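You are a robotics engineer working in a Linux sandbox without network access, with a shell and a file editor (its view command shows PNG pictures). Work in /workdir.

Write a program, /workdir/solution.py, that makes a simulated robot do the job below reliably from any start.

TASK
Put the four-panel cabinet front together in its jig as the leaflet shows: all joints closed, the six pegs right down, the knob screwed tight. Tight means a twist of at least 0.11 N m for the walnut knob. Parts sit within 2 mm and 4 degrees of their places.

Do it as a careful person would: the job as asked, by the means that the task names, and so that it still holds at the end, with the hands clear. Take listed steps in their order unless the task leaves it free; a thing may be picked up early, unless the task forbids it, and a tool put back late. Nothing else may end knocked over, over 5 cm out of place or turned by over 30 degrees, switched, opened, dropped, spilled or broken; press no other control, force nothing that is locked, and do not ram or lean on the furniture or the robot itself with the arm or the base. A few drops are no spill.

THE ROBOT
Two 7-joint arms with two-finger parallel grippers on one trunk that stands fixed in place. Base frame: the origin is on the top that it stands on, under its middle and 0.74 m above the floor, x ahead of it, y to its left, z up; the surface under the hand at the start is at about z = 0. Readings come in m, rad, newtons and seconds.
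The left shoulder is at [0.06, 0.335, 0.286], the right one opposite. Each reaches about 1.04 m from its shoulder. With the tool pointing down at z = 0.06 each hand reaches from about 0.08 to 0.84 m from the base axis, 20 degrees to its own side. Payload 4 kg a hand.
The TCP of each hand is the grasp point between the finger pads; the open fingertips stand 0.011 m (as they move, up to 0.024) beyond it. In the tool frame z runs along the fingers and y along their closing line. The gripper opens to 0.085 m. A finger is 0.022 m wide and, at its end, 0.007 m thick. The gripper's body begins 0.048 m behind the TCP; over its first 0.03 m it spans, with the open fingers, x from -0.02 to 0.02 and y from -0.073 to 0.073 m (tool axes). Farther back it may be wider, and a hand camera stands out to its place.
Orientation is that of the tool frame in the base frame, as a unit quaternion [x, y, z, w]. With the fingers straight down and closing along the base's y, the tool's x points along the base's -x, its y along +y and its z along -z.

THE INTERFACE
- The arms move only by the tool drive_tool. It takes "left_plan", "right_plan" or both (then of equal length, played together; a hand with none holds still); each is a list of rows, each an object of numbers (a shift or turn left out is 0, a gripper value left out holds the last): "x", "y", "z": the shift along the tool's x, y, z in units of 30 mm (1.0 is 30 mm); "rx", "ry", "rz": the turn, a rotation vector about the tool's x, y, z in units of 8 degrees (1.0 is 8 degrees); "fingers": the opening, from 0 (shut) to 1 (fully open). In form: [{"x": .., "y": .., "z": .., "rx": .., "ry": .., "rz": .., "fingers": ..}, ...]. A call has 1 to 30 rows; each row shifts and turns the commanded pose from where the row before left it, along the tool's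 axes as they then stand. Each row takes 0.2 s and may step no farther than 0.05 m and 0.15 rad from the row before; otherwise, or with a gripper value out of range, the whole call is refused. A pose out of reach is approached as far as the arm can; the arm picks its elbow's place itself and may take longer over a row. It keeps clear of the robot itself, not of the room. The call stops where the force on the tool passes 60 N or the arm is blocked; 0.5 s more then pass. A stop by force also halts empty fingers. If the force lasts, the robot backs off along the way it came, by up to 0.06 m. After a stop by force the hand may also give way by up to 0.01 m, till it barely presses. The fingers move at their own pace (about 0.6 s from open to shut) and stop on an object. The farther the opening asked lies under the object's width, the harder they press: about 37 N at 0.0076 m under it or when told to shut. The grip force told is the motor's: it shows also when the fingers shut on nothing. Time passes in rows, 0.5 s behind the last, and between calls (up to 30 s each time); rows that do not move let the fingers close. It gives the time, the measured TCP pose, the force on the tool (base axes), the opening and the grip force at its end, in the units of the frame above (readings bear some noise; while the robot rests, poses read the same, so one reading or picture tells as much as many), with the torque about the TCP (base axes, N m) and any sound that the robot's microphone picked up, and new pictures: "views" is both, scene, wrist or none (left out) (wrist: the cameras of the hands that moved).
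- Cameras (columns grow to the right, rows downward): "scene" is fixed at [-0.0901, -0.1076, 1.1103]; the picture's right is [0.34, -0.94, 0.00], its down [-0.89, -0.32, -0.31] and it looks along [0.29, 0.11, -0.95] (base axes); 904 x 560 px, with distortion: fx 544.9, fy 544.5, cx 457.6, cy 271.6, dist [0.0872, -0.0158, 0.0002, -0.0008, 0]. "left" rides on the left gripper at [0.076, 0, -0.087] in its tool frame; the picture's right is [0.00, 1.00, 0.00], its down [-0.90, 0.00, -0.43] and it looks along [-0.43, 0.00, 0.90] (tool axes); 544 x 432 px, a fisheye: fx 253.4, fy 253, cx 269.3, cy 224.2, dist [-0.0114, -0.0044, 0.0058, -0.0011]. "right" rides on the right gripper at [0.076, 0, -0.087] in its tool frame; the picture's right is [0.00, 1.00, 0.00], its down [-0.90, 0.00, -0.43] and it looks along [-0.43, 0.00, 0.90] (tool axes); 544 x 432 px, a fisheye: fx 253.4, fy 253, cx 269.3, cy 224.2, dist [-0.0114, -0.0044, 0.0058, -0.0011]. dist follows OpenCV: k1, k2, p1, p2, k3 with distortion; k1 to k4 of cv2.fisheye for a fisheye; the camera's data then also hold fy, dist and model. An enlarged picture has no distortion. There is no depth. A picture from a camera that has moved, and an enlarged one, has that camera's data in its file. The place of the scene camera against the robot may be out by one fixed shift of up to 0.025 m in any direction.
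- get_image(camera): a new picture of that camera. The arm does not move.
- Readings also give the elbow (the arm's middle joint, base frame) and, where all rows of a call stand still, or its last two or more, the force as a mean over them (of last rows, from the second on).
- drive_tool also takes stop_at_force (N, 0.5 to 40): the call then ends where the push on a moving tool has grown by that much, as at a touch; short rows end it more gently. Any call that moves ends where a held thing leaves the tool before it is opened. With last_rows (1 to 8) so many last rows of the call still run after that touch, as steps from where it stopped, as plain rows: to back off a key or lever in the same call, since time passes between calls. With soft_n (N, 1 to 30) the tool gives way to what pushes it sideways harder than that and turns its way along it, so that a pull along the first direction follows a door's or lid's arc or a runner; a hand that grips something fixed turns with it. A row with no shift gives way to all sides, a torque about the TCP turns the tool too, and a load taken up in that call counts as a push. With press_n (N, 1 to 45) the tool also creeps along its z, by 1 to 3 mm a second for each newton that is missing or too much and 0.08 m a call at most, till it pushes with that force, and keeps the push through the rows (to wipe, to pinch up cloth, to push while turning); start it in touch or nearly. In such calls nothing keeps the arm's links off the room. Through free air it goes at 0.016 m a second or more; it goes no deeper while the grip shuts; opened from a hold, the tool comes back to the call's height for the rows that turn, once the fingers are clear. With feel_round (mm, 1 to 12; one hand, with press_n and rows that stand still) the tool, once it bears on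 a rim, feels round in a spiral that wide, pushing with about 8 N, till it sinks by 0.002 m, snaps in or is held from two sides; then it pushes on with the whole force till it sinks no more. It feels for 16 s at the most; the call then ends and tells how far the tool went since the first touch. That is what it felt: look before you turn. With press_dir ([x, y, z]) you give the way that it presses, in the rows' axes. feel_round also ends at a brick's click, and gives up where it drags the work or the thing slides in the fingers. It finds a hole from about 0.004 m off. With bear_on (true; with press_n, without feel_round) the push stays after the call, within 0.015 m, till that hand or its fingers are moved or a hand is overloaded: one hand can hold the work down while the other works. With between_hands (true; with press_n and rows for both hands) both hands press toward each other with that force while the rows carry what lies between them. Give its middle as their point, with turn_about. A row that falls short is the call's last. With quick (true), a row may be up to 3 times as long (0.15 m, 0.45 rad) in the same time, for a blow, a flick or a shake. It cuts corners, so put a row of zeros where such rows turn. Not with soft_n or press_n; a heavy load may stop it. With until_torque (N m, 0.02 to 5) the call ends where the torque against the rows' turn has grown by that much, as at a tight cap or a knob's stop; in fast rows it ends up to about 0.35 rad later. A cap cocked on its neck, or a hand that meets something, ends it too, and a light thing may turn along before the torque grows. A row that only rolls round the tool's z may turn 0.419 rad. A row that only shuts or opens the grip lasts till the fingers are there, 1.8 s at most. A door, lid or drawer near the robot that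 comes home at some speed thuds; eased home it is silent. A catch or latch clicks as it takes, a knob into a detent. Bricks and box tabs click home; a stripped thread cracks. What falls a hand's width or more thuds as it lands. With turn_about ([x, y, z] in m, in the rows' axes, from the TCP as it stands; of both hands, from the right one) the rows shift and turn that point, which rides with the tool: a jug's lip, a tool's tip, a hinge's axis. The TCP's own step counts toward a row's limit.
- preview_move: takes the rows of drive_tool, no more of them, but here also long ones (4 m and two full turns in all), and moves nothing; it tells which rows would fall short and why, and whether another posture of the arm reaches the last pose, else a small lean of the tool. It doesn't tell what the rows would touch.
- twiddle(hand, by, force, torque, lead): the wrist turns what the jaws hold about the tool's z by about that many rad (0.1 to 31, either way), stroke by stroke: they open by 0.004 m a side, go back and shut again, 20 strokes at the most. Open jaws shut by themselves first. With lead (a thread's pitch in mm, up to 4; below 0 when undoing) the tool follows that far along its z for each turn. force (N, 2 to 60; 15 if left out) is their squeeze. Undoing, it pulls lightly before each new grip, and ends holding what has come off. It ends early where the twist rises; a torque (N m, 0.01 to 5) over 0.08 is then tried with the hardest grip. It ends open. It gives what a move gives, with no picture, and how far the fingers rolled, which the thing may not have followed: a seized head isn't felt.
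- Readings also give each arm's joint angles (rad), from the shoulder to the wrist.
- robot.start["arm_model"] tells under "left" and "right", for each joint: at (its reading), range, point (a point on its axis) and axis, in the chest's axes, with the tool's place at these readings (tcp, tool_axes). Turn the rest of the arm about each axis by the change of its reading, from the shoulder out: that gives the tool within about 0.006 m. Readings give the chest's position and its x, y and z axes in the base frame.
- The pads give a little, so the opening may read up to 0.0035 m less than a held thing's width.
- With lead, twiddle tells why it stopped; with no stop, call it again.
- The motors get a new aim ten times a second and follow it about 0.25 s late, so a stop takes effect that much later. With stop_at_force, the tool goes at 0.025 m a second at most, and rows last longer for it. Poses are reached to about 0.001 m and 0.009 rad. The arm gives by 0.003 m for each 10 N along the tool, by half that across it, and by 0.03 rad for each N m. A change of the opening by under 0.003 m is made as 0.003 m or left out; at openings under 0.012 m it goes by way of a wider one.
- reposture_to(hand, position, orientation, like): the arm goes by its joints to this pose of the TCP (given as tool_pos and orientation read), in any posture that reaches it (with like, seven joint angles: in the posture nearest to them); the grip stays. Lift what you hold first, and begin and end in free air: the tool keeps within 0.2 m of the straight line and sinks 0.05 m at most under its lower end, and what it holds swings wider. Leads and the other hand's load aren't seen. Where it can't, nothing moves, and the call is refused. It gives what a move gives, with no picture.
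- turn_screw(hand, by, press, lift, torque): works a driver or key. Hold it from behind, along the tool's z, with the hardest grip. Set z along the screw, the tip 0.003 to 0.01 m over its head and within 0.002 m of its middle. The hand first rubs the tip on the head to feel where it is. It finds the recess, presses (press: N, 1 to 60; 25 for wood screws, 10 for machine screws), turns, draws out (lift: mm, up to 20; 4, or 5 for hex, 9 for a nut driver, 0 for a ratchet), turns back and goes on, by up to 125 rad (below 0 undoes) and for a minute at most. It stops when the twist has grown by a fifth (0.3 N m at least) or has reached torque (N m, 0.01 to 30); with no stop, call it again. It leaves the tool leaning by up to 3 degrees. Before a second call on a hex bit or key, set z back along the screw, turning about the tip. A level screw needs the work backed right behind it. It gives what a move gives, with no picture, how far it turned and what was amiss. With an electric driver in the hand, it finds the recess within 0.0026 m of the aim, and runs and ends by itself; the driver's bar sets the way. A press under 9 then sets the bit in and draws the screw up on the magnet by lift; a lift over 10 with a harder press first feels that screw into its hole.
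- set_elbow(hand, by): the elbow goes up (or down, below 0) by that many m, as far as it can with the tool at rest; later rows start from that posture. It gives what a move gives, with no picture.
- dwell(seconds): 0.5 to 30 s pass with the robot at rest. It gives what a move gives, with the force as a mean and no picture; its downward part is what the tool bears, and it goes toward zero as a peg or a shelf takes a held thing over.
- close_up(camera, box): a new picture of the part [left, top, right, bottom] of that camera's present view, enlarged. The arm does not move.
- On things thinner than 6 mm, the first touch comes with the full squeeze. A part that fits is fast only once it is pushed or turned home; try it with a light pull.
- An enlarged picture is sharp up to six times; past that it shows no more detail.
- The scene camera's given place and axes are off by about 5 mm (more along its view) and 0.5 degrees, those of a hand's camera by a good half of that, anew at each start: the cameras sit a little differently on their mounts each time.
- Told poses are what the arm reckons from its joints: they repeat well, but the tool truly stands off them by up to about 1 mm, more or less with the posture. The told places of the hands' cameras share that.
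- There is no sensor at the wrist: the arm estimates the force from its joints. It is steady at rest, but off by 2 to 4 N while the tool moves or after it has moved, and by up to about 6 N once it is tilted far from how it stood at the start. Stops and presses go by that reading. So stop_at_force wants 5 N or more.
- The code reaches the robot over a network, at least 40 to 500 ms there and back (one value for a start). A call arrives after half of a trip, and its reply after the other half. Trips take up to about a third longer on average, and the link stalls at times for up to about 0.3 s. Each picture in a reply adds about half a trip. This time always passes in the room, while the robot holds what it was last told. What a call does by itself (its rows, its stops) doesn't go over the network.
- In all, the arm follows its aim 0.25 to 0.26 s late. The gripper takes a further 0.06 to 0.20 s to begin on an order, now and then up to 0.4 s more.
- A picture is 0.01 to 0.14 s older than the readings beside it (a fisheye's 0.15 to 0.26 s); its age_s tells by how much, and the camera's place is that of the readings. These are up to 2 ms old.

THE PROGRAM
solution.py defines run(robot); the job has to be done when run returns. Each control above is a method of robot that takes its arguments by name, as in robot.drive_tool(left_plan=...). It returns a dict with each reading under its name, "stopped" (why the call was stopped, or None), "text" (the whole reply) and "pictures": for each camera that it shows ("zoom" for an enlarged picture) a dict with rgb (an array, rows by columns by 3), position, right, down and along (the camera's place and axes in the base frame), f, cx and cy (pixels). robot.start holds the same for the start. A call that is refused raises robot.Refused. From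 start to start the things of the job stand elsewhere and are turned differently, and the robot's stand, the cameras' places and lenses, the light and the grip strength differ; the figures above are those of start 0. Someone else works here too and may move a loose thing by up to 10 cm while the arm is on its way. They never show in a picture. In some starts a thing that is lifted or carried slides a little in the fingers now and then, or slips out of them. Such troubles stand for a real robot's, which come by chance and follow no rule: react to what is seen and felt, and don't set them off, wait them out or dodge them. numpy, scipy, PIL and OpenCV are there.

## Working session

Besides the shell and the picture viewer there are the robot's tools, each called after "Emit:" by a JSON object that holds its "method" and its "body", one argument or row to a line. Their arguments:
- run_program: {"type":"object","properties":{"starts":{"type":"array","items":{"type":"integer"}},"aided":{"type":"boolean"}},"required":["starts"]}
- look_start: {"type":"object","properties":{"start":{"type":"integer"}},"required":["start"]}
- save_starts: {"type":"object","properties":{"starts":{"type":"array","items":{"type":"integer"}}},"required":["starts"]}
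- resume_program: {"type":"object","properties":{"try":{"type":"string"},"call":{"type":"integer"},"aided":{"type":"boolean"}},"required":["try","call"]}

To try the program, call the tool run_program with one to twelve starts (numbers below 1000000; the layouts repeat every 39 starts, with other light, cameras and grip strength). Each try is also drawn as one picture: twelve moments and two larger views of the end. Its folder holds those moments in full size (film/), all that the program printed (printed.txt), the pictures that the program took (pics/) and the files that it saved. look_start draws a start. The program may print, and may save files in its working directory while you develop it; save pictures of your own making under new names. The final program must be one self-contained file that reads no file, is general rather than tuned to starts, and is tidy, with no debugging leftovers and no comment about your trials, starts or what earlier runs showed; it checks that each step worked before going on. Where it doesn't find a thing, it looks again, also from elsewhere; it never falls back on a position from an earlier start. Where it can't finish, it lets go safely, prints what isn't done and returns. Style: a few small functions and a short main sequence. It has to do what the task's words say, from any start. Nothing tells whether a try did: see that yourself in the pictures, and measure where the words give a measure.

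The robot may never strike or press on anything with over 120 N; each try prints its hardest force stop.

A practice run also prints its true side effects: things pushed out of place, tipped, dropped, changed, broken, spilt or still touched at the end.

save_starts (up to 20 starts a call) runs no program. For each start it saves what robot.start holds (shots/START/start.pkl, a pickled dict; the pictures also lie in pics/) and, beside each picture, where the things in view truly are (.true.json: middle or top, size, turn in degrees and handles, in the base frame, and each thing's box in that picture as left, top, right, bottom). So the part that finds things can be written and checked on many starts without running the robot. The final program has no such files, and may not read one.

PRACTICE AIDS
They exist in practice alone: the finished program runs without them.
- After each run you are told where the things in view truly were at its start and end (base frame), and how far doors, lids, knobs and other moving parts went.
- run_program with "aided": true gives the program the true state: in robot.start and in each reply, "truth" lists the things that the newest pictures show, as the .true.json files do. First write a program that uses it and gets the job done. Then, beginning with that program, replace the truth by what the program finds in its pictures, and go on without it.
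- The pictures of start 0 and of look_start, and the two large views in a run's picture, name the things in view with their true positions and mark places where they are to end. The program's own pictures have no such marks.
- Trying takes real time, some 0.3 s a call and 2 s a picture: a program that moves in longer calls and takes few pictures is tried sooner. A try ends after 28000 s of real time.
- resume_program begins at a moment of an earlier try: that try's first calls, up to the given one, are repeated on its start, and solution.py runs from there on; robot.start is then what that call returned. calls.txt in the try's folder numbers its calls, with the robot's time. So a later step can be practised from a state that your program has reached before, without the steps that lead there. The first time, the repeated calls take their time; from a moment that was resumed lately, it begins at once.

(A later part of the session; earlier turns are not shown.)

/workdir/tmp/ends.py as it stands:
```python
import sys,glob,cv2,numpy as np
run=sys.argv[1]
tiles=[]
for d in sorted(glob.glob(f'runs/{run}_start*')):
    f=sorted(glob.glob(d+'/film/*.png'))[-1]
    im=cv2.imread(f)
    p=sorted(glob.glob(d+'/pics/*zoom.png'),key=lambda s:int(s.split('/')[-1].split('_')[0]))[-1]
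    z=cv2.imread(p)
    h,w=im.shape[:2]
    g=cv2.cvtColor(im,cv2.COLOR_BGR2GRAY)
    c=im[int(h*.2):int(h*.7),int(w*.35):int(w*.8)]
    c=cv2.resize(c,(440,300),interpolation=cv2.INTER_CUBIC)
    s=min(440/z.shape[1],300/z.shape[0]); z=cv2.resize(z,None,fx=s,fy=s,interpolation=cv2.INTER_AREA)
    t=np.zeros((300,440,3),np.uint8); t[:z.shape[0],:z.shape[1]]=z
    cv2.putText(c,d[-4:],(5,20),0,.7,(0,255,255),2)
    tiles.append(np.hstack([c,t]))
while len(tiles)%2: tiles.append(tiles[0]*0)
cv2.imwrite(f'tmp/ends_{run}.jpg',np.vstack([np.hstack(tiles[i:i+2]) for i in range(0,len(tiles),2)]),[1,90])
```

Emit:
{"method": "run_program", "body": {
  "starts": [1034,1036,1037,1038,1039,1040,1041,1042,1043,1044,1045,1046]
}}

```text
start 1034: the program ran to its end; ended at 1055 s after 446 calls; force stops 0; side effects: none; picture: runs/037_start1034/film.png
truly, at the start (base frame, m): plain stile middle [0.324, 0.122, 0.01], turned 5.0 degrees; knob stile middle [0.385, 0.186, 0.014], turned -2.0 degrees; end rail middle [0.29, 0.241, 0.01], turned -93.0 degrees; double-grooved rail middle [0.552, 0.311, 0.01], turned 134.0 degrees; end rail middle [0.383, 0.358, 0.01], turned -157.0 degrees; muntin bar middle [0.499, -0.245, 0.01], turned 76.0 degrees; raised panel middle [0.328, -0.336, 0.01], turned -89.0 degrees; raised panel middle [0.162, -0.264, 0.01], turned -70.0 degrees; muntin bar middle [0.103, -0.559, 0.01], turned -58.0 degrees; raised panel middle [0.327, -0.453, 0.01], turned -90.0 degrees; raised panel middle [0.243, -0.452, 0.01], turned -70.0 degrees; draw peg middle [0.415, -0.363, 0.029], turned -72.0 degrees; draw peg middle [0.426, -0.396, 0.029], turned -72.0 degrees; draw peg middle [0.437, -0.429, 0.029], turned -72.0 degrees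; draw peg middle [0.447, -0.463, 0.029], turned -72.0 degrees; draw peg middle [0.458, -0.496, 0.029], turned -72.0 degrees
truly, at the end (base frame, m): plain stile middle [0.422, -0.098, 0.022], turned -90.0 degrees; knob stile middle [0.285, -0.097, 0.026], turned 90.0 degrees; end rail middle [0.353, -0.212, 0.022], turned 90.0 degrees; double-grooved rail middle [0.353, -0.098, 0.022], turned 90.0 degrees; end rail middle [0.354, 0.016, 0.022], turned -90.0 degrees; muntin bar middle [0.353, -0.041, 0.022], turned 89.0 degrees; raised panel middle [0.321, -0.041, 0.022], turned 90.0 degrees; raised panel middle [0.321, -0.155, 0.022], turned -90.0 degrees; muntin bar middle [0.353, -0.155, 0.022], turned 90.0 degrees; raised panel middle [0.385, -0.041, 0.022], turned 89.0 degrees; raised panel middle [0.384, -0.155, 0.022], turned 90.0 degrees; draw peg middle [0.417, -0.212, 0.035], turned -35.0 degrees; draw peg middle [0.416, -0.098, 0.035], turned -34.0 degrees; draw peg middle [0.416, 0.016, 0.035], turned -35.0 degrees; draw peg middle [0.291, 0.017, 0.035], turned 33.0 degrees; draw peg middle [0.291, -0.098, 0.035], turned -11.0 degrees
The cabinet front is together.

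start 1036: the program ran to its end; ended at 1154 s after 483 calls; force stops 0; side effects: none; picture: runs/037_start1036/film.png
truly, at the start (base frame, m): plain stile middle [0.506, -0.213, 0.01], turned -87.0 degrees; knob stile middle [0.115, 0.064, 0.014], turned -83.0 degrees; end rail middle [0.308, 0.06, 0.01], turned -79.0 degrees; double-grooved rail middle [0.339, 0.237, 0.01], turned 0.0 degrees; end rail middle [0.234, 0.28, 0.01], turned -30.0 degrees; muntin bar middle [0.398, -0.425, 0.01], turned -95.0 degrees; raised panel middle [0.331, -0.423, 0.01], turned -94.0 degrees; raised panel middle [0.214, -0.447, 0.01], turned -111.0 degrees; muntin bar middle [0.471, -0.685, 0.01], turned -130.0 degrees; raised panel middle [0.39, -0.566, 0.01], turned -98.0 degrees; raised panel middle [0.285, -0.58, 0.01], turned -114.0 degrees; draw peg middle [0.472, -0.409, 0.029], turned -86.0 degrees; draw peg middle [0.475, -0.444, 0.029], turned -86.0 degrees; draw peg middle [0.477, -0.478, 0.029], turned -86.0 degrees; draw peg middle [0.48, -0.513, 0.029], turned -86.0 degrees; draw peg middle [0.483, -0.548, 0.029], turned -86.0 degrees
truly, at the end (base frame, m): plain stile middle [0.422, -0.198, 0.022], turned -90.0 degrees; knob stile middle [0.285, -0.199, 0.026], turned 90.0 degrees; end rail middle [0.353, -0.085, 0.022], turned -90.0 degrees; double-grooved rail middle [0.353, -0.198, 0.022], turned -90.0 degrees; end rail middle [0.353, -0.313, 0.022], turned 90.0 degrees; muntin bar middle [0.353, -0.141, 0.022], turned 90.0 degrees; raised panel middle [0.321, -0.142, 0.022], turned 90.0 degrees; raised panel middle [0.321, -0.255, 0.022], turned 90.0 degrees; muntin bar middle [0.353, -0.255, 0.022], turned -90.0 degrees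; raised panel middle [0.384, -0.141, 0.022], turned 90.0 degrees; raised panel middle [0.384, -0.255, 0.022], turned -90.0 degrees; draw peg middle [0.417, -0.312, 0.035], turned -79.0 degrees; draw peg middle [0.417, -0.198, 0.035], turned -35.0 degrees; draw peg middle [0.416, -0.084, 0.035], turned -34.0 degrees; draw peg middle [0.29, -0.085, 0.035], turned 11.0 degrees; draw peg middle [0.29, -0.199, 0.035], turned -32.0 degrees
the plain stile slipped out of the fingers; trying again
the panel slipped out of the fingers; trying again
The cabinet front is together.

start 1037: the program ran to its end; ended at 1059 s after 421 calls; force stops 0; side effects: door front1 is still touched; picture: runs/037_start1037/film.png
truly, at the start (base frame, m): plain stile middle [0.37, 0.207, 0.01], turned -6.0 degrees; knob stile middle [0.397, 0.285, 0.014], turned 1.0 degrees; end rail middle [0.225, 0.413, 0.01], turned -8.0 degrees; double-grooved rail middle [0.651, 0.356, 0.01], turned -52.0 degrees; end rail middle [0.375, 0.487, 0.01], turned 58.0 degrees; muntin bar middle [0.408, -0.265, 0.01], turned -93.0 degrees; raised panel middle [0.343, -0.24, 0.01], turned -81.0 degrees; raised panel middle [0.162, -0.236, 0.01], turned -121.0 degrees; muntin bar middle [0.534, -0.477, 0.01], turned 155.0 degrees; raised panel middle [0.333, -0.366, 0.01], turned -103.0 degrees; raised panel middle [0.206, -0.37, 0.01], turned -94.0 degrees; draw peg middle [0.484, -0.229, 0.029], turned -89.0 degrees; draw peg middle [0.485, -0.264, 0.029], turned -89.0 degrees; draw peg middle [0.485, -0.299, 0.029], turned -89.0 degrees; draw peg middle [0.486, -0.334, 0.029], turned -89.0 degrees; draw peg middle [0.487, -0.369, 0.029], turned -89.0 degrees
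truly, at the end (base frame, m): plain stile middle [0.422, 0.002, 0.022], turned -90.0 degrees; knob stile middle [0.397, 0.285, 0.014], turned 1.0 degrees; end rail middle [0.353, -0.112, 0.022], turned 91.0 degrees; double-grooved rail middle [0.353, 0.002, 0.022], turned -89.0 degrees; end rail middle [0.353, 0.116, 0.022], turned -90.0 degrees; muntin bar middle [0.354, 0.059, 0.022], turned -90.0 degrees; raised panel middle [0.386, 0.059, 0.022], turned -90.0 degrees; raised panel middle [0.322, 0.058, 0.022], turned -90.0 degrees; muntin bar middle [0.354, -0.055, 0.022], turned -90.0 degrees; raised panel middle [0.386, -0.055, 0.022], turned -90.0 degrees; raised panel middle [0.129, -0.35, 0.025], turned -107.0 degrees; draw peg middle [0.484, -0.229, 0.029], turned -89.0 degrees; draw peg middle [0.485, -0.264, 0.029], turned -89.0 degrees; draw peg middle [0.485, -0.299, 0.029], turned -89.0 degrees; draw peg middle [0.486, -0.334, 0.029], turned -89.0 degrees; draw peg middle [0.487, -0.369, 0.029], turned -89.0 degrees
the panel slipped out of the fingers; trying again
the panel had to be drawn clear; trying again
the panel had to be drawn clear; trying again
the panel had to be drawn clear; trying again
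the panel had to be drawn clear; trying again
the panel had to be drawn clear; trying again
the panel had to be drawn clear; trying again
the panel had to be drawn clear; trying again
the panel had to be drawn clear; trying again
the panel had to be drawn clear; trying again
the panel had to be drawn clear; trying again
Not done, because the panel had to be drawn clear. Not fitted: knob stile, panel, knob, peg, peg, peg, peg, peg, peg.

start 1038: the program ran to its end; ended at 1151 s after 487 calls; force stops 0; side effects: none; picture: runs/037_start1038/film.png
truly, at the start (base frame, m): plain stile middle [0.363, 0.199, 0.01], turned -1.0 degrees; knob stile middle [0.358, 0.274, 0.014], turned -4.0 degrees; end rail middle [0.56, 0.446, 0.01], turned 123.0 degrees; double-grooved rail middle [0.612, 0.262, 0.01], turned -100.0 degrees; end rail middle [0.173, 0.431, 0.01], turned -30.0 degrees; muntin bar middle [0.567, -0.376, 0.01], turned 112.0 degrees; raised panel middle [0.347, -0.244, 0.01], turned -77.0 degrees; raised panel middle [0.262, -0.244, 0.01], turned -81.0 degrees; muntin bar middle [0.103, -0.154, 0.01], turned 75.0 degrees; raised panel middle [0.364, -0.37, 0.01], turned 17.0 degrees; raised panel middle [0.179, -0.344, 0.01], turned -91.0 degrees; draw peg middle [0.456, -0.208, 0.029], turned -90.0 degrees; draw peg middle [0.456, -0.243, 0.029], turned -90.0 degrees; draw peg middle [0.457, -0.278, 0.029], turned -90.0 degrees; draw peg middle [0.457, -0.313, 0.029], turned -90.0 degrees; draw peg middle [0.457, -0.348, 0.029], turned -90.0 degrees
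truly, at the end (base frame, m): plain stile middle [0.422, 0.002, 0.022], turned -90.0 degrees; knob stile middle [0.285, 0.002, 0.026], turned 90.0 degrees; end rail middle [0.354, 0.116, 0.022], turned -90.0 degrees; double-grooved rail middle [0.354, 0.002, 0.022], turned -90.0 degrees; end rail middle [0.353, -0.112, 0.022], turned 90.0 degrees; muntin bar middle [0.353, 0.059, 0.022], turned -90.0 degrees; raised panel middle [0.384, -0.055, 0.022], turned 90.0 degrees; raised panel middle [0.321, 0.059, 0.022], turned 90.0 degrees; muntin bar middle [0.353, -0.055, 0.022], turned 90.0 degrees; raised panel middle [0.384, 0.059, 0.022], turned 90.0 degrees; raised panel middle [0.321, -0.055, 0.022], turned -90.0 degrees; draw peg middle [0.416, -0.112, 0.035], turned -102.0 degrees; draw peg middle [0.416, 0.002, 0.035], turned -56.0 degrees; draw peg middle [0.416, 0.116, 0.035], turned -34.0 degrees; draw peg middle [0.291, 0.116, 0.035], turned -11.0 degrees; draw peg middle [0.291, 0.002, 0.035], turned -33.0 degrees
the end rail slipped out of the fingers; trying again
the panel slipped out of the fingers; trying again
The cabinet front is together.

start 1039: the program ran to its end; ended at 1266 s after 516 calls; force stops 0; side effects: none; picture: runs/037_start1039/film.png
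truly, at the start (base frame, m): plain stile middle [0.373, 0.212, 0.01], turned 0.0 degrees; knob stile middle [0.373, 0.277, 0.014], turned 0.0 degrees; end rail middle [0.179, 0.247, 0.01], turned -7.0 degrees; double-grooved rail middle [0.589, 0.384, 0.01], turned 56.0 degrees; end rail middle [0.368, 0.424, 0.01], turned 21.0 degrees; muntin bar middle [0.405, -0.326, 0.01], turned 89.0 degrees; raised panel middle [0.339, -0.222, 0.01], turned -93.0 degrees; raised panel middle [0.152, -0.184, 0.01], turned -109.0 degrees; muntin bar middle [0.552, -0.263, 0.01], turned 74.0 degrees; raised panel middle [0.345, -0.363, 0.01], turned -92.0 degrees; raised panel middle [0.249, -0.368, 0.01], turned -87.0 degrees; draw peg middle [0.474, -0.189, 0.029], turned -90.0 degrees; draw peg middle [0.474, -0.224, 0.029], turned -90.0 degrees; draw peg middle [0.474, -0.259, 0.029], turned -90.0 degrees; draw peg middle [0.473, -0.294, 0.029], turned -90.0 degrees; draw peg middle [0.473, -0.329, 0.029], turned -90.0 degrees
truly, at the end (base frame, m): plain stile middle [0.422, 0.002, 0.022], turned -90.0 degrees; knob stile middle [0.285, 0.002, 0.026], turned 90.0 degrees; end rail middle [0.353, -0.112, 0.022], turned 90.0 degrees; double-grooved rail middle [0.353, 0.002, 0.022], turned 90.0 degrees; end rail middle [0.354, 0.116, 0.022], turned -90.0 degrees; muntin bar middle [0.353, 0.058, 0.022], turned 90.0 degrees; raised panel middle [0.384, 0.058, 0.022], turned -90.0 degrees; raised panel middle [0.321, 0.058, 0.022], turned -90.0 degrees; muntin bar middle [0.353, -0.055, 0.022], turned 90.0 degrees; raised panel middle [0.384, -0.055, 0.022], turned 90.0 degrees; raised panel middle [0.321, -0.055, 0.022], turned -90.0 degrees; draw peg middle [0.416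, -0.112, 0.035], turned -102.0 degrees; draw peg middle [0.416, 0.002, 0.035], turned -59.0 degrees; draw peg middle [0.417, 0.116, 0.035], turned -55.0 degrees; draw peg middle [0.291, 0.116, 0.035], turned -34.0 degrees; draw peg middle [0.291, 0.002, 0.035], turned -56.0 degrees
the knob was not between the fingers; trying again
the knob stile or something else was in the way of the fingers; trying again
The cabinet front is together.

start 1040: the program ran to its end; ended at 1162 s after 470 calls; force stops 0; side effects: none; picture: runs/037_start1040/film.png
truly, at the start (base frame, m): plain stile middle [0.119, 0.175, 0.01], turned 11.0 degrees; knob stile middle [0.319, 0.286, 0.014], turned -2.0 degrees; end rail middle [0.175, 0.417, 0.01], turned -83.0 degrees; double-grooved rail middle [0.53, 0.424, 0.01], turned -56.0 degrees; end rail middle [0.259, 0.353, 0.01], turned 97.0 degrees; muntin bar middle [0.599, -0.355, 0.01], turned 54.0 degrees; raised panel middle [0.371, -0.234, 0.01], turned -90.0 degrees; raised panel middle [0.121, -0.106, 0.01], turned -124.0 degrees; muntin bar middle [0.266, -0.421, 0.01], turned -53.0 degrees; raised panel middle [0.368, -0.36, 0.01], turned -89.0 degrees; raised panel middle [0.191, -0.263, 0.01], turned -122.0 degrees; draw peg middle [0.456, -0.199, 0.029], turned -86.0 degrees; draw peg middle [0.458, -0.234, 0.029], turned -86.0 degrees; draw peg middle [0.46, -0.269, 0.029], turned -86.0 degrees; draw peg middle [0.462, -0.304, 0.029], turned -86.0 degrees; draw peg middle [0.465, -0.339, 0.029], turned -86.0 degrees
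truly, at the end (base frame, m): plain stile middle [0.422, 0.002, 0.022], turned -90.0 degrees; knob stile middle [0.285, 0.002, 0.026], turned 90.0 degrees; end rail middle [0.353, -0.112, 0.022], turned 90.0 degrees; double-grooved rail middle [0.353, 0.002, 0.022], turned -90.0 degrees; end rail middle [0.354, 0.116, 0.022], turned -90.0 degrees; muntin bar middle [0.353, -0.055, 0.022], turned -90.0 degrees; raised panel middle [0.384, 0.059, 0.022], turned -90.0 degrees; raised panel middle [0.321, 0.059, 0.022], turned -90.0 degrees; muntin bar middle [0.353, 0.059, 0.022], turned 90.0 degrees; raised panel middle [0.384, -0.055, 0.022], turned 90.0 degrees; raised panel middle [0.321, -0.055, 0.022], turned -90.0 degrees; draw peg middle [0.417, -0.112, 0.035], turned -56.0 degrees; draw peg middle [0.416, 0.002, 0.035], turned -56.0 degrees; draw peg middle [0.417, 0.116, 0.035], turned -34.0 degrees; draw peg middle [0.291, 0.116, 0.035], turned -34.0 degrees; draw peg middle [0.291, 0.002, 0.035], turned -32.0 degrees
the end rail was not between the fingers; trying again
The cabinet front is together.

start 1041: the program ran to its end; ended at 1220 s after 447 calls; force stops 0; side effects: none; picture: runs/037_start1041/film.png
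truly, at the start (base frame, m): plain stile middle [0.365, 0.203, 0.01], turned -3.0 degrees; knob stile middle [0.525, 0.289, 0.014], turned 176.0 degrees; end rail middle [0.117, 0.235, 0.01], turned 77.0 degrees; double-grooved rail middle [0.376, 0.349, 0.01], turned 89.0 degrees; end rail middle [0.421, 0.446, 0.01], turned 122.0 degrees; muntin bar middle [0.454, -0.48, 0.01], turned 103.0 degrees; raised panel middle [0.343, -0.232, 0.01], turned -98.0 degrees; raised panel middle [0.24, -0.23, 0.01], turned -89.0 degrees; muntin bar middle [0.593, -0.363, 0.01], turned 95.0 degrees; raised panel middle [0.329, -0.359, 0.01], turned -81.0 degrees; raised panel middle [0.213, -0.39, 0.01], turned -127.0 degrees; draw peg middle [0.438, -0.202, 0.029], turned -94.0 degrees; draw peg middle [0.435, -0.237, 0.029], turned -94.0 degrees; draw peg middle [0.433, -0.272, 0.029], turned -94.0 degrees; draw peg middle [0.43, -0.307, 0.029], turned -94.0 degrees; draw peg middle [0.428, -0.342, 0.029], turned -94.0 degrees
truly, at the end (base frame, m): plain stile middle [0.422, 0.002, 0.022], turned -90.0 degrees; knob stile middle [0.285, 0.002, 0.026], turned 90.0 degrees; end rail middle [0.353, -0.112, 0.022], turned 90.0 degrees; double-grooved rail middle [0.354, 0.002, 0.022], turned 90.0 degrees; end rail middle [0.354, 0.116, 0.022], turned -90.0 degrees; muntin bar middle [0.353, 0.059, 0.022], turned -91.0 degrees; raised panel middle [0.385, 0.059, 0.022], turned -91.0 degrees; raised panel middle [0.321, 0.059, 0.022], turned -90.0 degrees; muntin bar middle [0.353, -0.055, 0.022], turned -90.0 degrees; raised panel middle [0.384, -0.055, 0.022], turned 90.0 degrees; raised panel middle [0.321, -0.055, 0.022], turned -90.0 degrees; draw peg middle [0.417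, -0.112, 0.035], turned -79.0 degrees; draw peg middle [0.417, 0.002, 0.035], turned -98.0 degrees; draw peg middle [0.417, 0.116, 0.035], turned -33.0 degrees; draw peg middle [0.291, 0.116, 0.035], turned -35.0 degrees; draw peg middle [0.29, 0.002, 0.035], turned -34.0 degrees
The cabinet front is together.

start 1042: the program ran to its end; ended at 1124 s after 445 calls; force stops 0; side effects: none; picture: runs/037_start1042/film.png
truly, at the start (base frame, m): plain stile middle [0.176, 0.184, 0.01], turned -158.0 degrees; knob stile middle [0.409, 0.286, 0.014], turned -2.0 degrees; end rail middle [0.524, 0.473, 0.01], turned -139.0 degrees; double-grooved rail middle [0.384, 0.349, 0.01], turned -86.0 degrees; end rail middle [0.178, 0.393, 0.01], turned -178.0 degrees; muntin bar middle [0.591, -0.312, 0.01], turned 71.0 degrees; raised panel middle [0.354, -0.248, 0.01], turned -67.0 degrees; raised panel middle [0.155, -0.164, 0.01], turned -68.0 degrees; muntin bar middle [0.307, -0.512, 0.01], turned -88.0 degrees; raised panel middle [0.36, -0.366, 0.01], turned -88.0 degrees; raised panel middle [0.217, -0.362, 0.01], turned -83.0 degrees; draw peg middle [0.461, -0.199, 0.029], turned -83.0 degrees; draw peg middle [0.465, -0.233, 0.029], turned -83.0 degrees; draw peg middle [0.469, -0.268, 0.029], turned -83.0 degrees; draw peg middle [0.473, -0.303, 0.029], turned -83.0 degrees; draw peg middle [0.477, -0.338, 0.029], turned -83.0 degrees
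truly, at the end (base frame, m): plain stile middle [0.422, 0.002, 0.022], turned -90.0 degrees; knob stile middle [0.285, 0.001, 0.026], turned 90.0 degrees; end rail middle [0.354, 0.115, 0.022], turned -90.0 degrees; double-grooved rail middle [0.353, 0.002, 0.022], turned -90.0 degrees; end rail middle [0.353, -0.112, 0.022], turned 90.0 degrees; muntin bar middle [0.353, -0.055, 0.022], turned -90.0 degrees; raised panel middle [0.384, -0.055, 0.022], turned 90.0 degrees; raised panel middle [0.321, 0.058, 0.022], turned -90.0 degrees; muntin bar middle [0.353, 0.058, 0.022], turned -90.0 degrees; raised panel middle [0.384, 0.059, 0.022], turned 90.0 degrees; raised panel middle [0.321, -0.056, 0.022], turned -90.0 degrees; draw peg middle [0.416, -0.112, 0.035], turned -56.0 degrees; draw peg middle [0.416, 0.002, 0.035], turned -56.0 degrees; draw peg middle [0.416, 0.116, 0.035], turned -34.0 degrees; draw peg middle [0.291, 0.116, 0.035], turned -34.0 degrees; draw peg middle [0.291, 0.001, 0.035], turned -33.0 degrees
The cabinet front is together.

start 1043: the program ran to its end; ended at 1129 s after 494 calls; force stops 0; side effects: none; picture: runs/037_start1043/film.png
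truly, at the start (base frame, m): plain stile middle [0.317, 0.296, 0.01], turned 2.0 degrees; knob stile middle [0.354, 0.371, 0.014], turned 4.0 degrees; end rail middle [0.37, 0.587, 0.01], turned -90.0 degrees; double-grooved rail middle [0.519, 0.496, 0.01], turned -167.0 degrees; end rail middle [0.261, 0.49, 0.01], turned 90.0 degrees; muntin bar middle [0.462, -0.382, 0.01], turned -38.0 degrees; raised panel middle [0.395, -0.144, 0.01], turned -106.0 degrees; raised panel middle [0.177, -0.124, 0.01], turned -83.0 degrees; muntin bar middle [0.156, -0.239, 0.01], turned 58.0 degrees; raised panel middle [0.288, -0.148, 0.01], turned -108.0 degrees; raised panel middle [0.261, -0.283, 0.01], turned -92.0 degrees; draw peg middle [0.506, -0.103, 0.029], turned -74.0 degrees; draw peg middle [0.515, -0.136, 0.029], turned -74.0 degrees; draw peg middle [0.525, -0.17, 0.029], turned -74.0 degrees; draw peg middle [0.535, -0.204, 0.029], turned -74.0 degrees; draw peg middle [0.544, -0.237, 0.029], turned -74.0 degrees
truly, at the end (base frame, m): plain stile middle [0.422, 0.102, 0.022], turned -90.0 degrees; knob stile middle [0.285, 0.102, 0.026], turned 90.0 degrees; end rail middle [0.354, 0.216, 0.022], turned -90.0 degrees; double-grooved rail middle [0.354, 0.102, 0.022], turned 90.0 degrees; end rail middle [0.353, -0.012, 0.022], turned 90.0 degrees; muntin bar middle [0.353, 0.158, 0.022], turned 90.0 degrees; raised panel middle [0.321, 0.158, 0.022], turned -90.0 degrees; raised panel middle [0.385, 0.159, 0.022], turned -90.0 degrees; muntin bar middle [0.353, 0.045, 0.022], turned -90.0 degrees; raised panel middle [0.384, 0.045, 0.022], turned -90.0 degrees; raised panel middle [0.321, 0.045, 0.022], turned 90.0 degrees; draw peg middle [0.417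, -0.012, 0.035], turned -56.0 degrees; draw peg middle [0.416, 0.102, 0.035], turned -56.0 degrees; draw peg middle [0.417, 0.216, 0.035], turned -56.0 degrees; draw peg middle [0.291, 0.216, 0.035], turned -34.0 degrees; draw peg middle [0.291, 0.102, 0.035], turned -10.0 degrees
the plain stile slipped out of the fingers; trying again
The cabinet front is together.

start 1044: the program ran to its end; ended at 1145 s after 503 calls; force stops 0; side effects: none; picture: runs/037_start1044/film.png
truly, at the start (base frame, m): plain stile middle [0.415, 0.198, 0.01], turned 2.0 degrees; knob stile middle [0.35, 0.273, 0.014], turned 2.0 degrees; end rail middle [0.27, 0.348, 0.01], turned 76.0 degrees; double-grooved rail middle [0.652, 0.344, 0.01], turned -157.0 degrees; end rail middle [0.269, 0.503, 0.01], turned 151.0 degrees; muntin bar middle [0.214, -0.479, 0.01], turned 160.0 degrees; raised panel middle [0.345, -0.237, 0.01], turned -101.0 degrees; raised panel middle [0.256, -0.237, 0.01], turned -95.0 degrees; muntin bar middle [0.138, -0.101, 0.01], turned -24.0 degrees; raised panel middle [0.335, -0.372, 0.01], turned -91.0 degrees; raised panel middle [0.163, -0.37, 0.01], turned -97.0 degrees; draw peg middle [0.462, -0.241, 0.029], turned -101.0 degrees; draw peg middle [0.455, -0.276, 0.029], turned -101.0 degrees; draw peg middle [0.448, -0.31, 0.029], turned -101.0 degrees; draw peg middle [0.441, -0.344, 0.029], turned -101.0 degrees; draw peg middle [0.434, -0.379, 0.029], turned -101.0 degrees
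truly, at the end (base frame, m): plain stile middle [0.422, 0.002, 0.022], turned -90.0 degrees; knob stile middle [0.285, 0.002, 0.026], turned 90.0 degrees; end rail middle [0.353, -0.112, 0.022], turned 90.0 degrees; double-grooved rail middle [0.353, 0.002, 0.022], turned 90.0 degrees; end rail middle [0.353, 0.116, 0.022], turned -90.0 degrees; muntin bar middle [0.353, 0.059, 0.022], turned -90.0 degrees; raised panel middle [0.385, 0.059, 0.022], turned -90.0 degrees; raised panel middle [0.321, 0.059, 0.022], turned -90.0 degrees; muntin bar middle [0.353, -0.055, 0.022], turned -90.0 degrees; raised panel middle [0.384, -0.055, 0.022], turned 90.0 degrees; raised panel middle [0.321, -0.055, 0.022], turned -90.0 degrees; draw peg middle [0.416, -0.112, 0.035], turned -79.0 degrees; draw peg middle [0.416, 0.002, 0.035], turned -95.0 degrees; draw peg middle [0.416, 0.116, 0.035], turned -10.0 degrees; draw peg middle [0.291, 0.116, 0.035], turned -34.0 degrees; draw peg middle [0.291, 0.002, 0.035], turned -34.0 degrees
the panel or something else was in the way of the fingers; trying again
the panel slipped out of the fingers; trying again
the panel had to be drawn clear; trying again
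The cabinet front is together.

start 1045: the program ran to its end; ended at 1079 s after 464 calls; force stops 0; side effects: none; picture: runs/037_start1045/film.png
truly, at the start (base frame, m): plain stile middle [0.373, 0.314, 0.01], turned 4.0 degrees; knob stile middle [0.169, 0.421, 0.014], turned 176.0 degrees; end rail middle [0.168, 0.178, 0.01], turned 15.0 degrees; double-grooved rail middle [0.487, 0.438, 0.01], turned 41.0 degrees; end rail middle [0.243, 0.548, 0.01], turned -148.0 degrees; muntin bar middle [0.568, -0.274, 0.01], turned 58.0 degrees; raised panel middle [0.355, -0.13, 0.01], turned -89.0 degrees; raised panel middle [0.15, -0.119, 0.01], turned -118.0 degrees; muntin bar middle [0.416, -0.403, 0.01], turned 9.0 degrees; raised panel middle [0.376, -0.262, 0.01], turned -80.0 degrees; raised panel middle [0.271, -0.259, 0.01], turned -71.0 degrees; draw peg middle [0.449, -0.104, 0.029], turned -81.0 degrees; draw peg middle [0.454, -0.139, 0.029], turned -81.0 degrees; draw peg middle [0.46, -0.173, 0.029], turned -81.0 degrees; draw peg middle [0.465, -0.208, 0.029], turned -81.0 degrees; draw peg middle [0.47, -0.243, 0.029], turned -81.0 degrees
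truly, at the end (base frame, m): plain stile middle [0.422, 0.103, 0.022], turned -90.0 degrees; knob stile middle [0.285, 0.102, 0.026], turned 90.0 degrees; end rail middle [0.353, -0.012, 0.022], turned 90.0 degrees; double-grooved rail middle [0.353, 0.102, 0.022], turned 90.0 degrees; end rail middle [0.354, 0.216, 0.022], turned -90.0 degrees; muntin bar middle [0.353, 0.045, 0.022], turned 90.0 degrees; raised panel middle [0.384, 0.045, 0.022], turned -90.0 degrees; raised panel middle [0.385, 0.159, 0.022], turned -90.0 degrees; muntin bar middle [0.353, 0.159, 0.022], turned 90.0 degrees; raised panel middle [0.322, 0.159, 0.022], turned -90.0 degrees; raised panel middle [0.321, 0.045, 0.022], turned 90.0 degrees; draw peg middle [0.417, -0.012, 0.035], turned -56.0 degrees; draw peg middle [0.417, 0.102, 0.035], turned -57.0 degrees; draw peg middle [0.416, 0.216, 0.035], turned -60.0 degrees; draw peg middle [0.291, 0.216, 0.035], turned -34.0 degrees; draw peg middle [0.291, 0.102, 0.035], turned -33.0 degrees
the knob stile slipped out of the fingers; trying again
The cabinet front is together.

start 1046: the program ran to its end; ended at 1217 s after 463 calls; force stops 0; side effects: none; picture: runs/037_start1046/film.png
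truly, at the start (base frame, m): plain stile middle [0.373, 0.162, 0.01], turned 0.0 degrees; knob stile middle [0.244, 0.391, 0.014], turned -53.0 degrees; end rail middle [0.171, 0.179, 0.01], turned 6.0 degrees; double-grooved rail middle [0.578, 0.268, 0.01], turned -8.0 degrees; end rail middle [0.429, 0.392, 0.01], turned 124.0 degrees; muntin bar middle [0.593, -0.406, 0.01], turned 89.0 degrees; raised panel middle [0.323, -0.288, 0.01], turned -90.0 degrees; raised panel middle [0.179, -0.175, 0.01], turned -88.0 degrees; muntin bar middle [0.16, -0.452, 0.01], turned 11.0 degrees; raised panel middle [0.376, -0.402, 0.01], turned -81.0 degrees; raised panel middle [0.179, -0.317, 0.01], turned -68.0 degrees; draw peg middle [0.46, -0.264, 0.029], turned -90.0 degrees; draw peg middle [0.46, -0.299, 0.029], turned -90.0 degrees; draw peg middle [0.46, -0.334, 0.029], turned -90.0 degrees; draw peg middle [0.46, -0.369, 0.029], turned -90.0 degrees; draw peg middle [0.46, -0.404, 0.029], turned -90.0 degrees
truly, at the end (base frame, m): plain stile middle [0.422, -0.048, 0.022], turned -90.0 degrees; knob stile middle [0.285, -0.048, 0.026], turned 90.0 degrees; end rail middle [0.353, -0.162, 0.022], turned 90.0 degrees; double-grooved rail middle [0.353, -0.048, 0.022], turned -90.0 degrees; end rail middle [0.354, 0.066, 0.022], turned -90.0 degrees; muntin bar middle [0.353, 0.008, 0.022], turned -90.0 degrees; raised panel middle [0.384, -0.105, 0.022], turned -90.0 degrees; raised panel middle [0.321, 0.008, 0.022], turned -90.0 degrees; muntin bar middle [0.353, -0.105, 0.022], turned 90.0 degrees; raised panel middle [0.384, 0.008, 0.022], turned 90.0 degrees; raised panel middle [0.321, -0.105, 0.022], turned 90.0 degrees; draw peg middle [0.417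, -0.162, 0.035], turned -58.0 degrees; draw peg middle [0.416, -0.048, 0.035], turned -56.0 degrees; draw peg middle [0.416, 0.066, 0.035], turned -34.0 degrees; draw peg middle [0.291, 0.066, 0.035], turned -33.0 degrees; draw peg middle [0.291, -0.048, 0.035], turned -32.0 degrees
the plain stile was not between the fingers; trying again
the panel had to be drawn clear; trying again
The cabinet front is together.
```

```bash
cd /workdir && python3 tmp/ends.py 037; awk 'NR>285' runs/037_start1037/calls.txt | head -60 | tr '\n' ';'; echo; ls runs/037_start1037/pics | grep png | sort -n | tail -48 | tr '\n' ' '
```

```text
286 604.7 s drive_tool;287 604.9 s get_image;288 620.4 s reposture_to;289 621.2 s drive_tool;290 621.3 s close_up;291 621.6 s get_image;292 640.2 s reposture_to;293 641.0 s drive_tool;294 641.2 s close_up;295 643.0 s drive_tool;296 646.8 s drive_tool;297 651.5 s drive_tool;298 653.5 s drive_tool;299 655.7 s drive_tool;300 655.9 s get_image;301 666.7 s reposture_to;302 667.6 s drive_tool;303 667.7 s close_up;304 668.0 s get_image;305 682.1 s drive_tool;306 682.3 s close_up;307 684.1 s drive_tool;308 687.9 s drive_tool;309 692.8 s drive_tool;310 694.7 s drive_tool;311 697.0 s drive_tool;312 697.1 s get_image;313 707.0 s reposture_to;314 707.8 s drive_tool;315 707.9 s close_up;316 708.2 s get_image;317 723.7 s drive_tool;318 723.8 s close_up;319 725.6 s drive_tool;320 729.5 s drive_tool;321 734.3 s drive_tool;322 736.2 s drive_tool;323 738.5 s drive_tool;324 738.6 s get_image;325 748.6 s reposture_to;326 749.4 s drive_tool;327 749.6 s close_up;328 749.9 s get_image;329 765.1 s drive_tool;330 765.2 s close_up;331 767.0 s drive_tool;332 770.9 s drive_tool;333 775.8 s drive_tool;334 777.2 s drive_tool;335 779.4 s drive_tool;336 779.6 s get_image;337 789.1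 s reposture_to;338 790.1 s drive_tool;339 790.2 s close_up;340 790.5 s get_image;341 805.7 s drive_tool;342 805.9 s close_up;343 807.6 s drive_tool;344 811.3 s drive_tool;345 816.1 s drive_tool;
284_zoom.png 295_zoom.png 309_zoom.png 315_zoom.png 333_right.png 336_zoom.png 337_right.png 341_zoom.png 347_right.png 350_zoom.png 351_right.png 354_zoom.png 360_right.png 363_zoom.png 364_right.png 367_zoom.png 373_right.png 376_zoom.png 377_right.png 380_zoom.png 386_right.png 389_zoom.png 390_right.png 393_zoom.png 399_right.png 402_zoom.png 403_right.png 405_zoom.png 412_right.png 415_zoom.png 416_right.png 418_zoom.png 425_right.png 428_zoom.png 429_right.png 431_zoom.png 437_right.png 441_zoom.png 442_right.png 444_zoom.png 450_right.png 453_zoom.png 454_right.png 457_zoom.png 463_right.png 466_zoom.png 467_right.png 469_zoom.png 
```

View /workdir/runs/037_start1037/film.png

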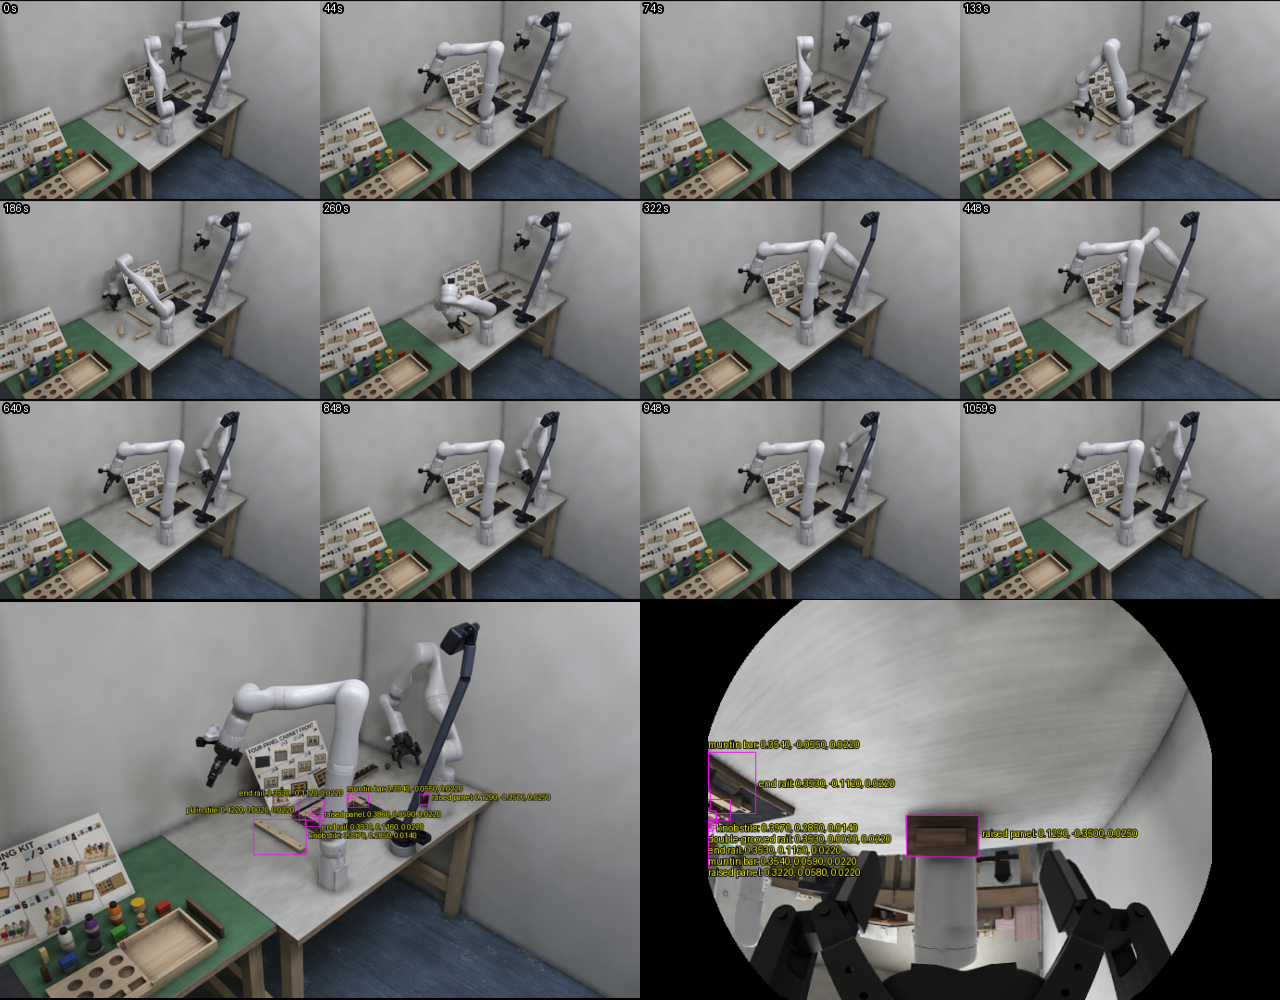

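```bash
cd /workdir && cat > tmp/mont.py <<'E'
import sys,cv2,numpy as np,glob
d='runs/'+sys.argv[2]+'/pics/'
t=[]
for n in sys.argv[3:]:
    z=cv2.imread(glob.glob(d+n.zfill(3)+'_*.png')[0]); s=min(440/z.shape[1],350/z.shape[0]); z=cv2.resize(z,None,fx=s,fy=s,interpolation=cv2.INTER_AREA)
    c=np.zeros((350,440,3),np.uint8); c[:z.shape[0],:z.shape[1]]=z; cv2.putText(c,n,(5,20),0,.6,(0,255,255),2); t.append(c)
while len(t)%4: t.append(t[0]*0)
cv2.imwrite(sys.argv[1],np.vstack([np.hstack(t[i:i+4]) for i in range(0,len(t),4)]))
E
python3 tmp/mont.py tmp/m.jpg 037_start1037 333 336 337 341 347 350 354 469; cat runs/037_start1037/pics/{336,341,469}_zoom.json; echo; sed -n 262,286p runs/037_start1037/calls.txt | tr '\n' ';'; cat dev_x.py | head -60
```

```text
{"position": [0.2091, -0.3652, 0.2602], "right": [0.8627, 0.5059, -0.0012], "down": [0.4572, -0.7785, 0.4301], "along": [0.2166, -0.3715, -0.9028], "f": 484.5, "cx": 467.5, "cy": 716.1, "age_s": 0.254}{"position": [0.292, -0.4044, 0.1447], "right": [-0.3132, -0.9496, 0.0018], "down": [-0.3944, 0.1319, 0.9094], "along": [-0.864, 0.2841, -0.4159], "f": 700.0, "cx": 276.4, "cy": 468.8, "age_s": 0.237}{"position": [0.2914, -0.3992, 0.1449], "right": [-0.3136, -0.9495, 0.0003], "down": [-0.3988, 0.132, 0.9075], "along": [-0.8617, 0.2844, -0.4201], "f": 705.2, "cx": 281.4, "cy": 467.1, "age_s": 0.234}
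262 529.9 s drive_tool;263 531.8 s drive_tool;264 533.4 s drive_tool;265 535.2 s drive_tool;266 537.8 s drive_tool;267 539.5 s drive_tool;268 539.6 s close_up;269 543.2 s reposture_to;270 553.4 s reposture_to;271 570.1 s reposture_to;272 571.1 s drive_tool;273 571.3 s close_up;274 573.0 s drive_tool;275 574.8 s drive_tool;276 576.5 s drive_tool;277 578.9 s drive_tool;278 580.3 s dwell;279 581.6 s dwell;280 586.4 s reposture_to;281 591.2 s reposture_to;282 592.5 s dwell;283 597.3 s reposture_to;284 599.9 s reposture_to;285 602.2 s drive_tool;286 604.7 s drive_tool;
# ---- drops on purpose in the course of the job
RNG = np.random.default_rng(int(time.time() * 7) % 100000)
ODDS = {'peg': .08, 'knob': .4, 'stile': .12, 'rail': .13, 'muntin': .3, 'panel': .15}
_bring, _drive2 = bring, Arm.drive
def bring(bench, part, hold, goal):
    DEV['drop'] = RNG.random() < ODDS.get(part.kind, 0) and not part.doubts
    if DEV['drop']: ODDS[part.kind] /= 4
    DEV['kind'] = part.kind
    try: _bring(bench, part, hold, goal)
    finally: DEV['drop'] = False
def _dr2(self, poses, *opening, **k):
    if DEV.get('drop') and self.load and inspect.stack()[1].function == 'move' and len(poses) > 2:
        DEV['drop'] = False
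        n = RNG.integers(min(len(poses) - 1, 24))
        way = poses[:n + 1]
        if DEV['kind'] not in ROUND:
            rolled = straight(way[-1], pose(z=15) @ way[-1] @ rigid((0, 0, 0), (RNG.choice([-1, 1]) * RNG.uniform(.3, .75), 0, 0)))
            if self.follow(self.joints, way + rolled) and way[-1][0, 3] > 230: way = way + rolled
        _drive2(self, way)
        self.set_fingers(85)
        _drive2(self, straight(self.aim, pose(z=15) @ poses[n]))
        print('DROPPED ON PURPOSE', DEV['kind'], self.measured[:3, 3])
        self.reply['stopped'] = 'left the tool'
        return False
    return _drive2(self, poses, *opening, **k)
Arm.drive = _dr2
```

View /workdir/tmp/m.jpg

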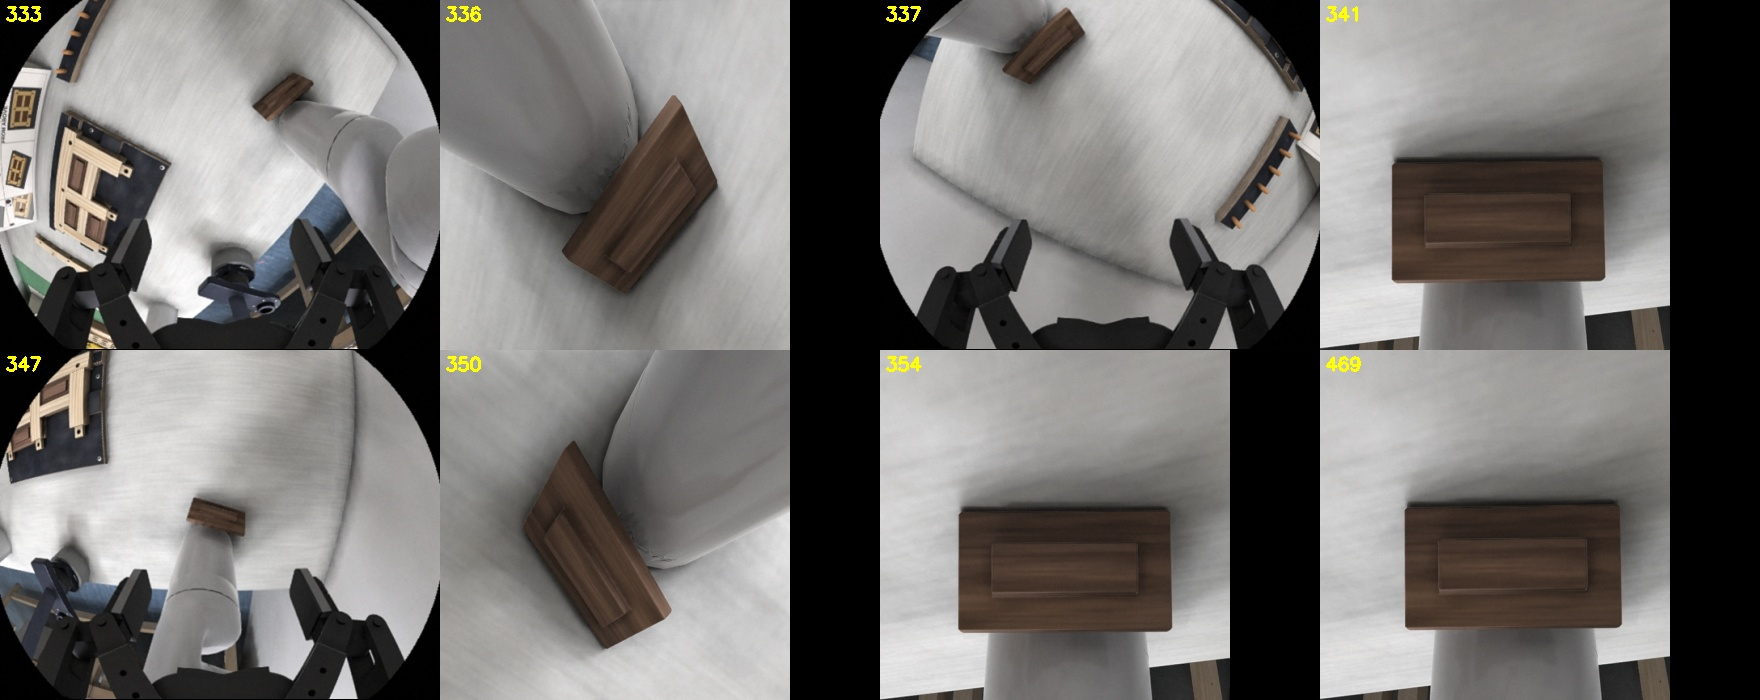

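```bash
cd /workdir && ls *.py tmp/*.py | tr '\n' ' '; echo; sed -n 70,120p dev_log.py; sed -n 1,45p tmp/t9.py; grep -n "drag" src/*.py
```

```text
dev_log.py dev_p.py dev_q.py dev_r.py dev_x.py solution.py tmp/ba.py tmp/ba2.py tmp/dev_x_015.py tmp/dev_x_019.py tmp/drops.py tmp/e1.py tmp/e2.py tmp/e3.py tmp/e4.py tmp/e5.py tmp/e6.py tmp/e7.py tmp/e8.py tmp/ends.py tmp/exp1.py tmp/fh.py tmp/iktest.py tmp/mkres.py tmp/mock.py tmp/mont.py tmp/o1.py tmp/o2.py tmp/o3.py tmp/solution_034.py tmp/solution_037.py tmp/sub.py tmp/t1.py tmp/t10.py tmp/t11.py tmp/t12.py tmp/t13.py tmp/t14.py tmp/t15.py tmp/t16.py tmp/t17.py tmp/t18.py tmp/t19.py tmp/t2.py tmp/t20.py tmp/t21.py tmp/t22.py tmp/t23.py tmp/t24.py tmp/t25.py tmp/t26.py tmp/t27.py tmp/t28.py tmp/t29.py tmp/t3.py tmp/t30.py tmp/t31.py tmp/t32.py tmp/t33.py tmp/t34.py tmp/t35.py tmp/t36.py tmp/t37.py tmp/t38.py tmp/t4.py tmp/t40.py tmp/t41.py tmp/t42.py tmp/t43.py tmp/t44.py tmp/t45.py tmp/t46.py tmp/t47.py tmp/t48.py tmp/t49.py tmp/t5.py tmp/t50.py tmp/t51.py tmp/t52.py tmp/t53.py tmp/t54.py tmp/t55.py tmp/t56.py tmp/t57.py tmp/t58.py tmp/t59.py tmp/t6.py tmp/t60.py tmp/t61.py tmp/t62.py tmp/t63.py tmp/t64.py tmp/t65.py tmp/t66.py tmp/t67.py tmp/t68.py tmp/t69.py tmp/t7.py tmp/t8.py tmp/t9.py tmp/t90.py tmp/t91.py tmp/truth.py tmp/vw.py 
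    return r
def dump(bench, name):
    st = dict(arms=[{k: v for k, v in a.__dict__.items() if k not in ('robot', 'reply')} for a in bench.arms], jig=bench.jig.frame, leaflet=bench.leaflet,
              parts=[dict(p.__dict__, seat=None, kind=p.kind[:]) for p in bench.parts], calls=DEV['calls'], lens={a.name: {k: (v if k != 'rgb' else v.shape) for k, v in bench.robot.start['pictures'][a.name].items()} for a in bench.arms})
    pickle.dump(st, open(f'state_{DEV["calls"]}.pkl', 'wb'))
def persist(bench, step, *place):
    print(f'STEP {step.__name__} call {DEV["calls"]} clock {DEV["clock"]}', *[f'{p.name} {p.y}' for p in place if isinstance(p, Seat)])
    dump(bench, step.__name__)
    return _persist(bench, step, *place)
def run(robot):
    try:
        _run(Proxy(robot))
    except Exception:
        print(traceback.format_exc())
    print('END clock', DEV['clock'], 'calls', DEV['calls'], 'cpu', time.process_time())
    print(' ' * 2500)
import sys;sys.path.insert(0,'tmp');from mock import *
load(globals());exec(open('src/z_main.py').read())
import os,traceback
VERB=0
J=pickle.load(open('tmp/jigs.pkl','rb'))
measure=lambda *a,**k:True
look=lambda *a,**k:1
find_hole=lambda v,p,*a:(p,1)
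find_stud=lambda v,p:(p,1)
short_of_home=lambda b,a,p,s:setattr(p,'frame',s.frame(b.jig.frame,s.home)) or 0
def progress(b,p,f=progress): return f(b,p) if f(b,p)>-999 else (p.seat.home if p.seat and p.kind=='rail' and abs((inv(b.jig.frame)@p.frame)[:2,3]-(51,p.seat.y)).max()<2 else -np.inf)
def take(part,hold):
    come_down(part,hold);hold.arm.set_fingers(width_of(part))
_print=print
def print(*a,**k):
    if not isinstance(a[0],str) or a[0] not in('PUSH','LANE','SLID','FOUND','PEG height','TOP','KNOB height','LOWERED','BAND','FRONT'): _print(*a,**k)
_pd=plan_detour;ND=[]
def plan_detour(b,p,*a):
    ND.append(p.kind);return _pd(b,p,*a)
_press=press_down
def press_down(b,p,f):
    try: _press(b,p,f)
    except Lost: pass
    return 0
def tw(s,**k): s.clock+=190;return dict(s.reply(),stopped='rose to the torque')
Mock.twiddle=tw
def persist(b,step,*a):
    try: return step(b,*a)
    except Lost as e:
        if 'drawn' not in str(e): raise
        print('  nudged to',e.part.frame[:2,3]);return step(b,*a)
def setup(s):
    robot=Mock(s,globals());bench=Bench(robot,[Arm(robot,n) for n in('left','right')])
    bench.jig=Part('jig',J[s]);bench.leaflet=J[s,'L']
    for a in bench.arms:a.jig=J[s]
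    if os.path.exists(f'tmp/lay/{s}.pkl'):
        st=pickle.load(open(f'tmp/lay/{s}.pkl','rb'));bench.parts=[Part(**p) for p in st['parts']];bench.leaflet=st['leaflet'];return robot,bench
    T=true_parts(s,globals())
    for p in T: p.name={'double-grooved rail':'middle rail'}.get(p.name,p.name) if p.kind in('stile','rail') else ''
    for p in T:
        if p.kind=='stile': p.frame=p.frame@pose(yaw=180)
    P=np.array([p.frame[:3,3] for p in T if p.kind=='peg']);u=np.linalg.svd(P-P.mean(0))[2][0];u*=np.sign(u[1]);t=P@u;a=P[np.argmax(t)]
    rack=Part('rack',pose(*(a-87.5*u)[:2],0,np.degrees(np.arctan2(u[1],u[0]))))
    bench.parts=[p for p in T if p.kind!='peg']+[rack]+[Part('peg',rack.frame@pose(x,0,8)) for x in np.arange(-87.5,88,35)]
    k=Part('knob',pose());bench.parts.append(k);k.frame=next(f for f in free_spots(bench,k) if f[1,3]<J[s][1,3]-350 and f[0,3]>330)
src/f_handle.py:129:def plan_drag(bench, part):
src/f_handle.py:261:def drag(bench, part):
src/f_handle.py:264:    hold, end = plan_drag(bench, part)
src/f_handle.py:283:            drag(bench, part)
src/f_recover.py:152:        drag(bench, part)
```

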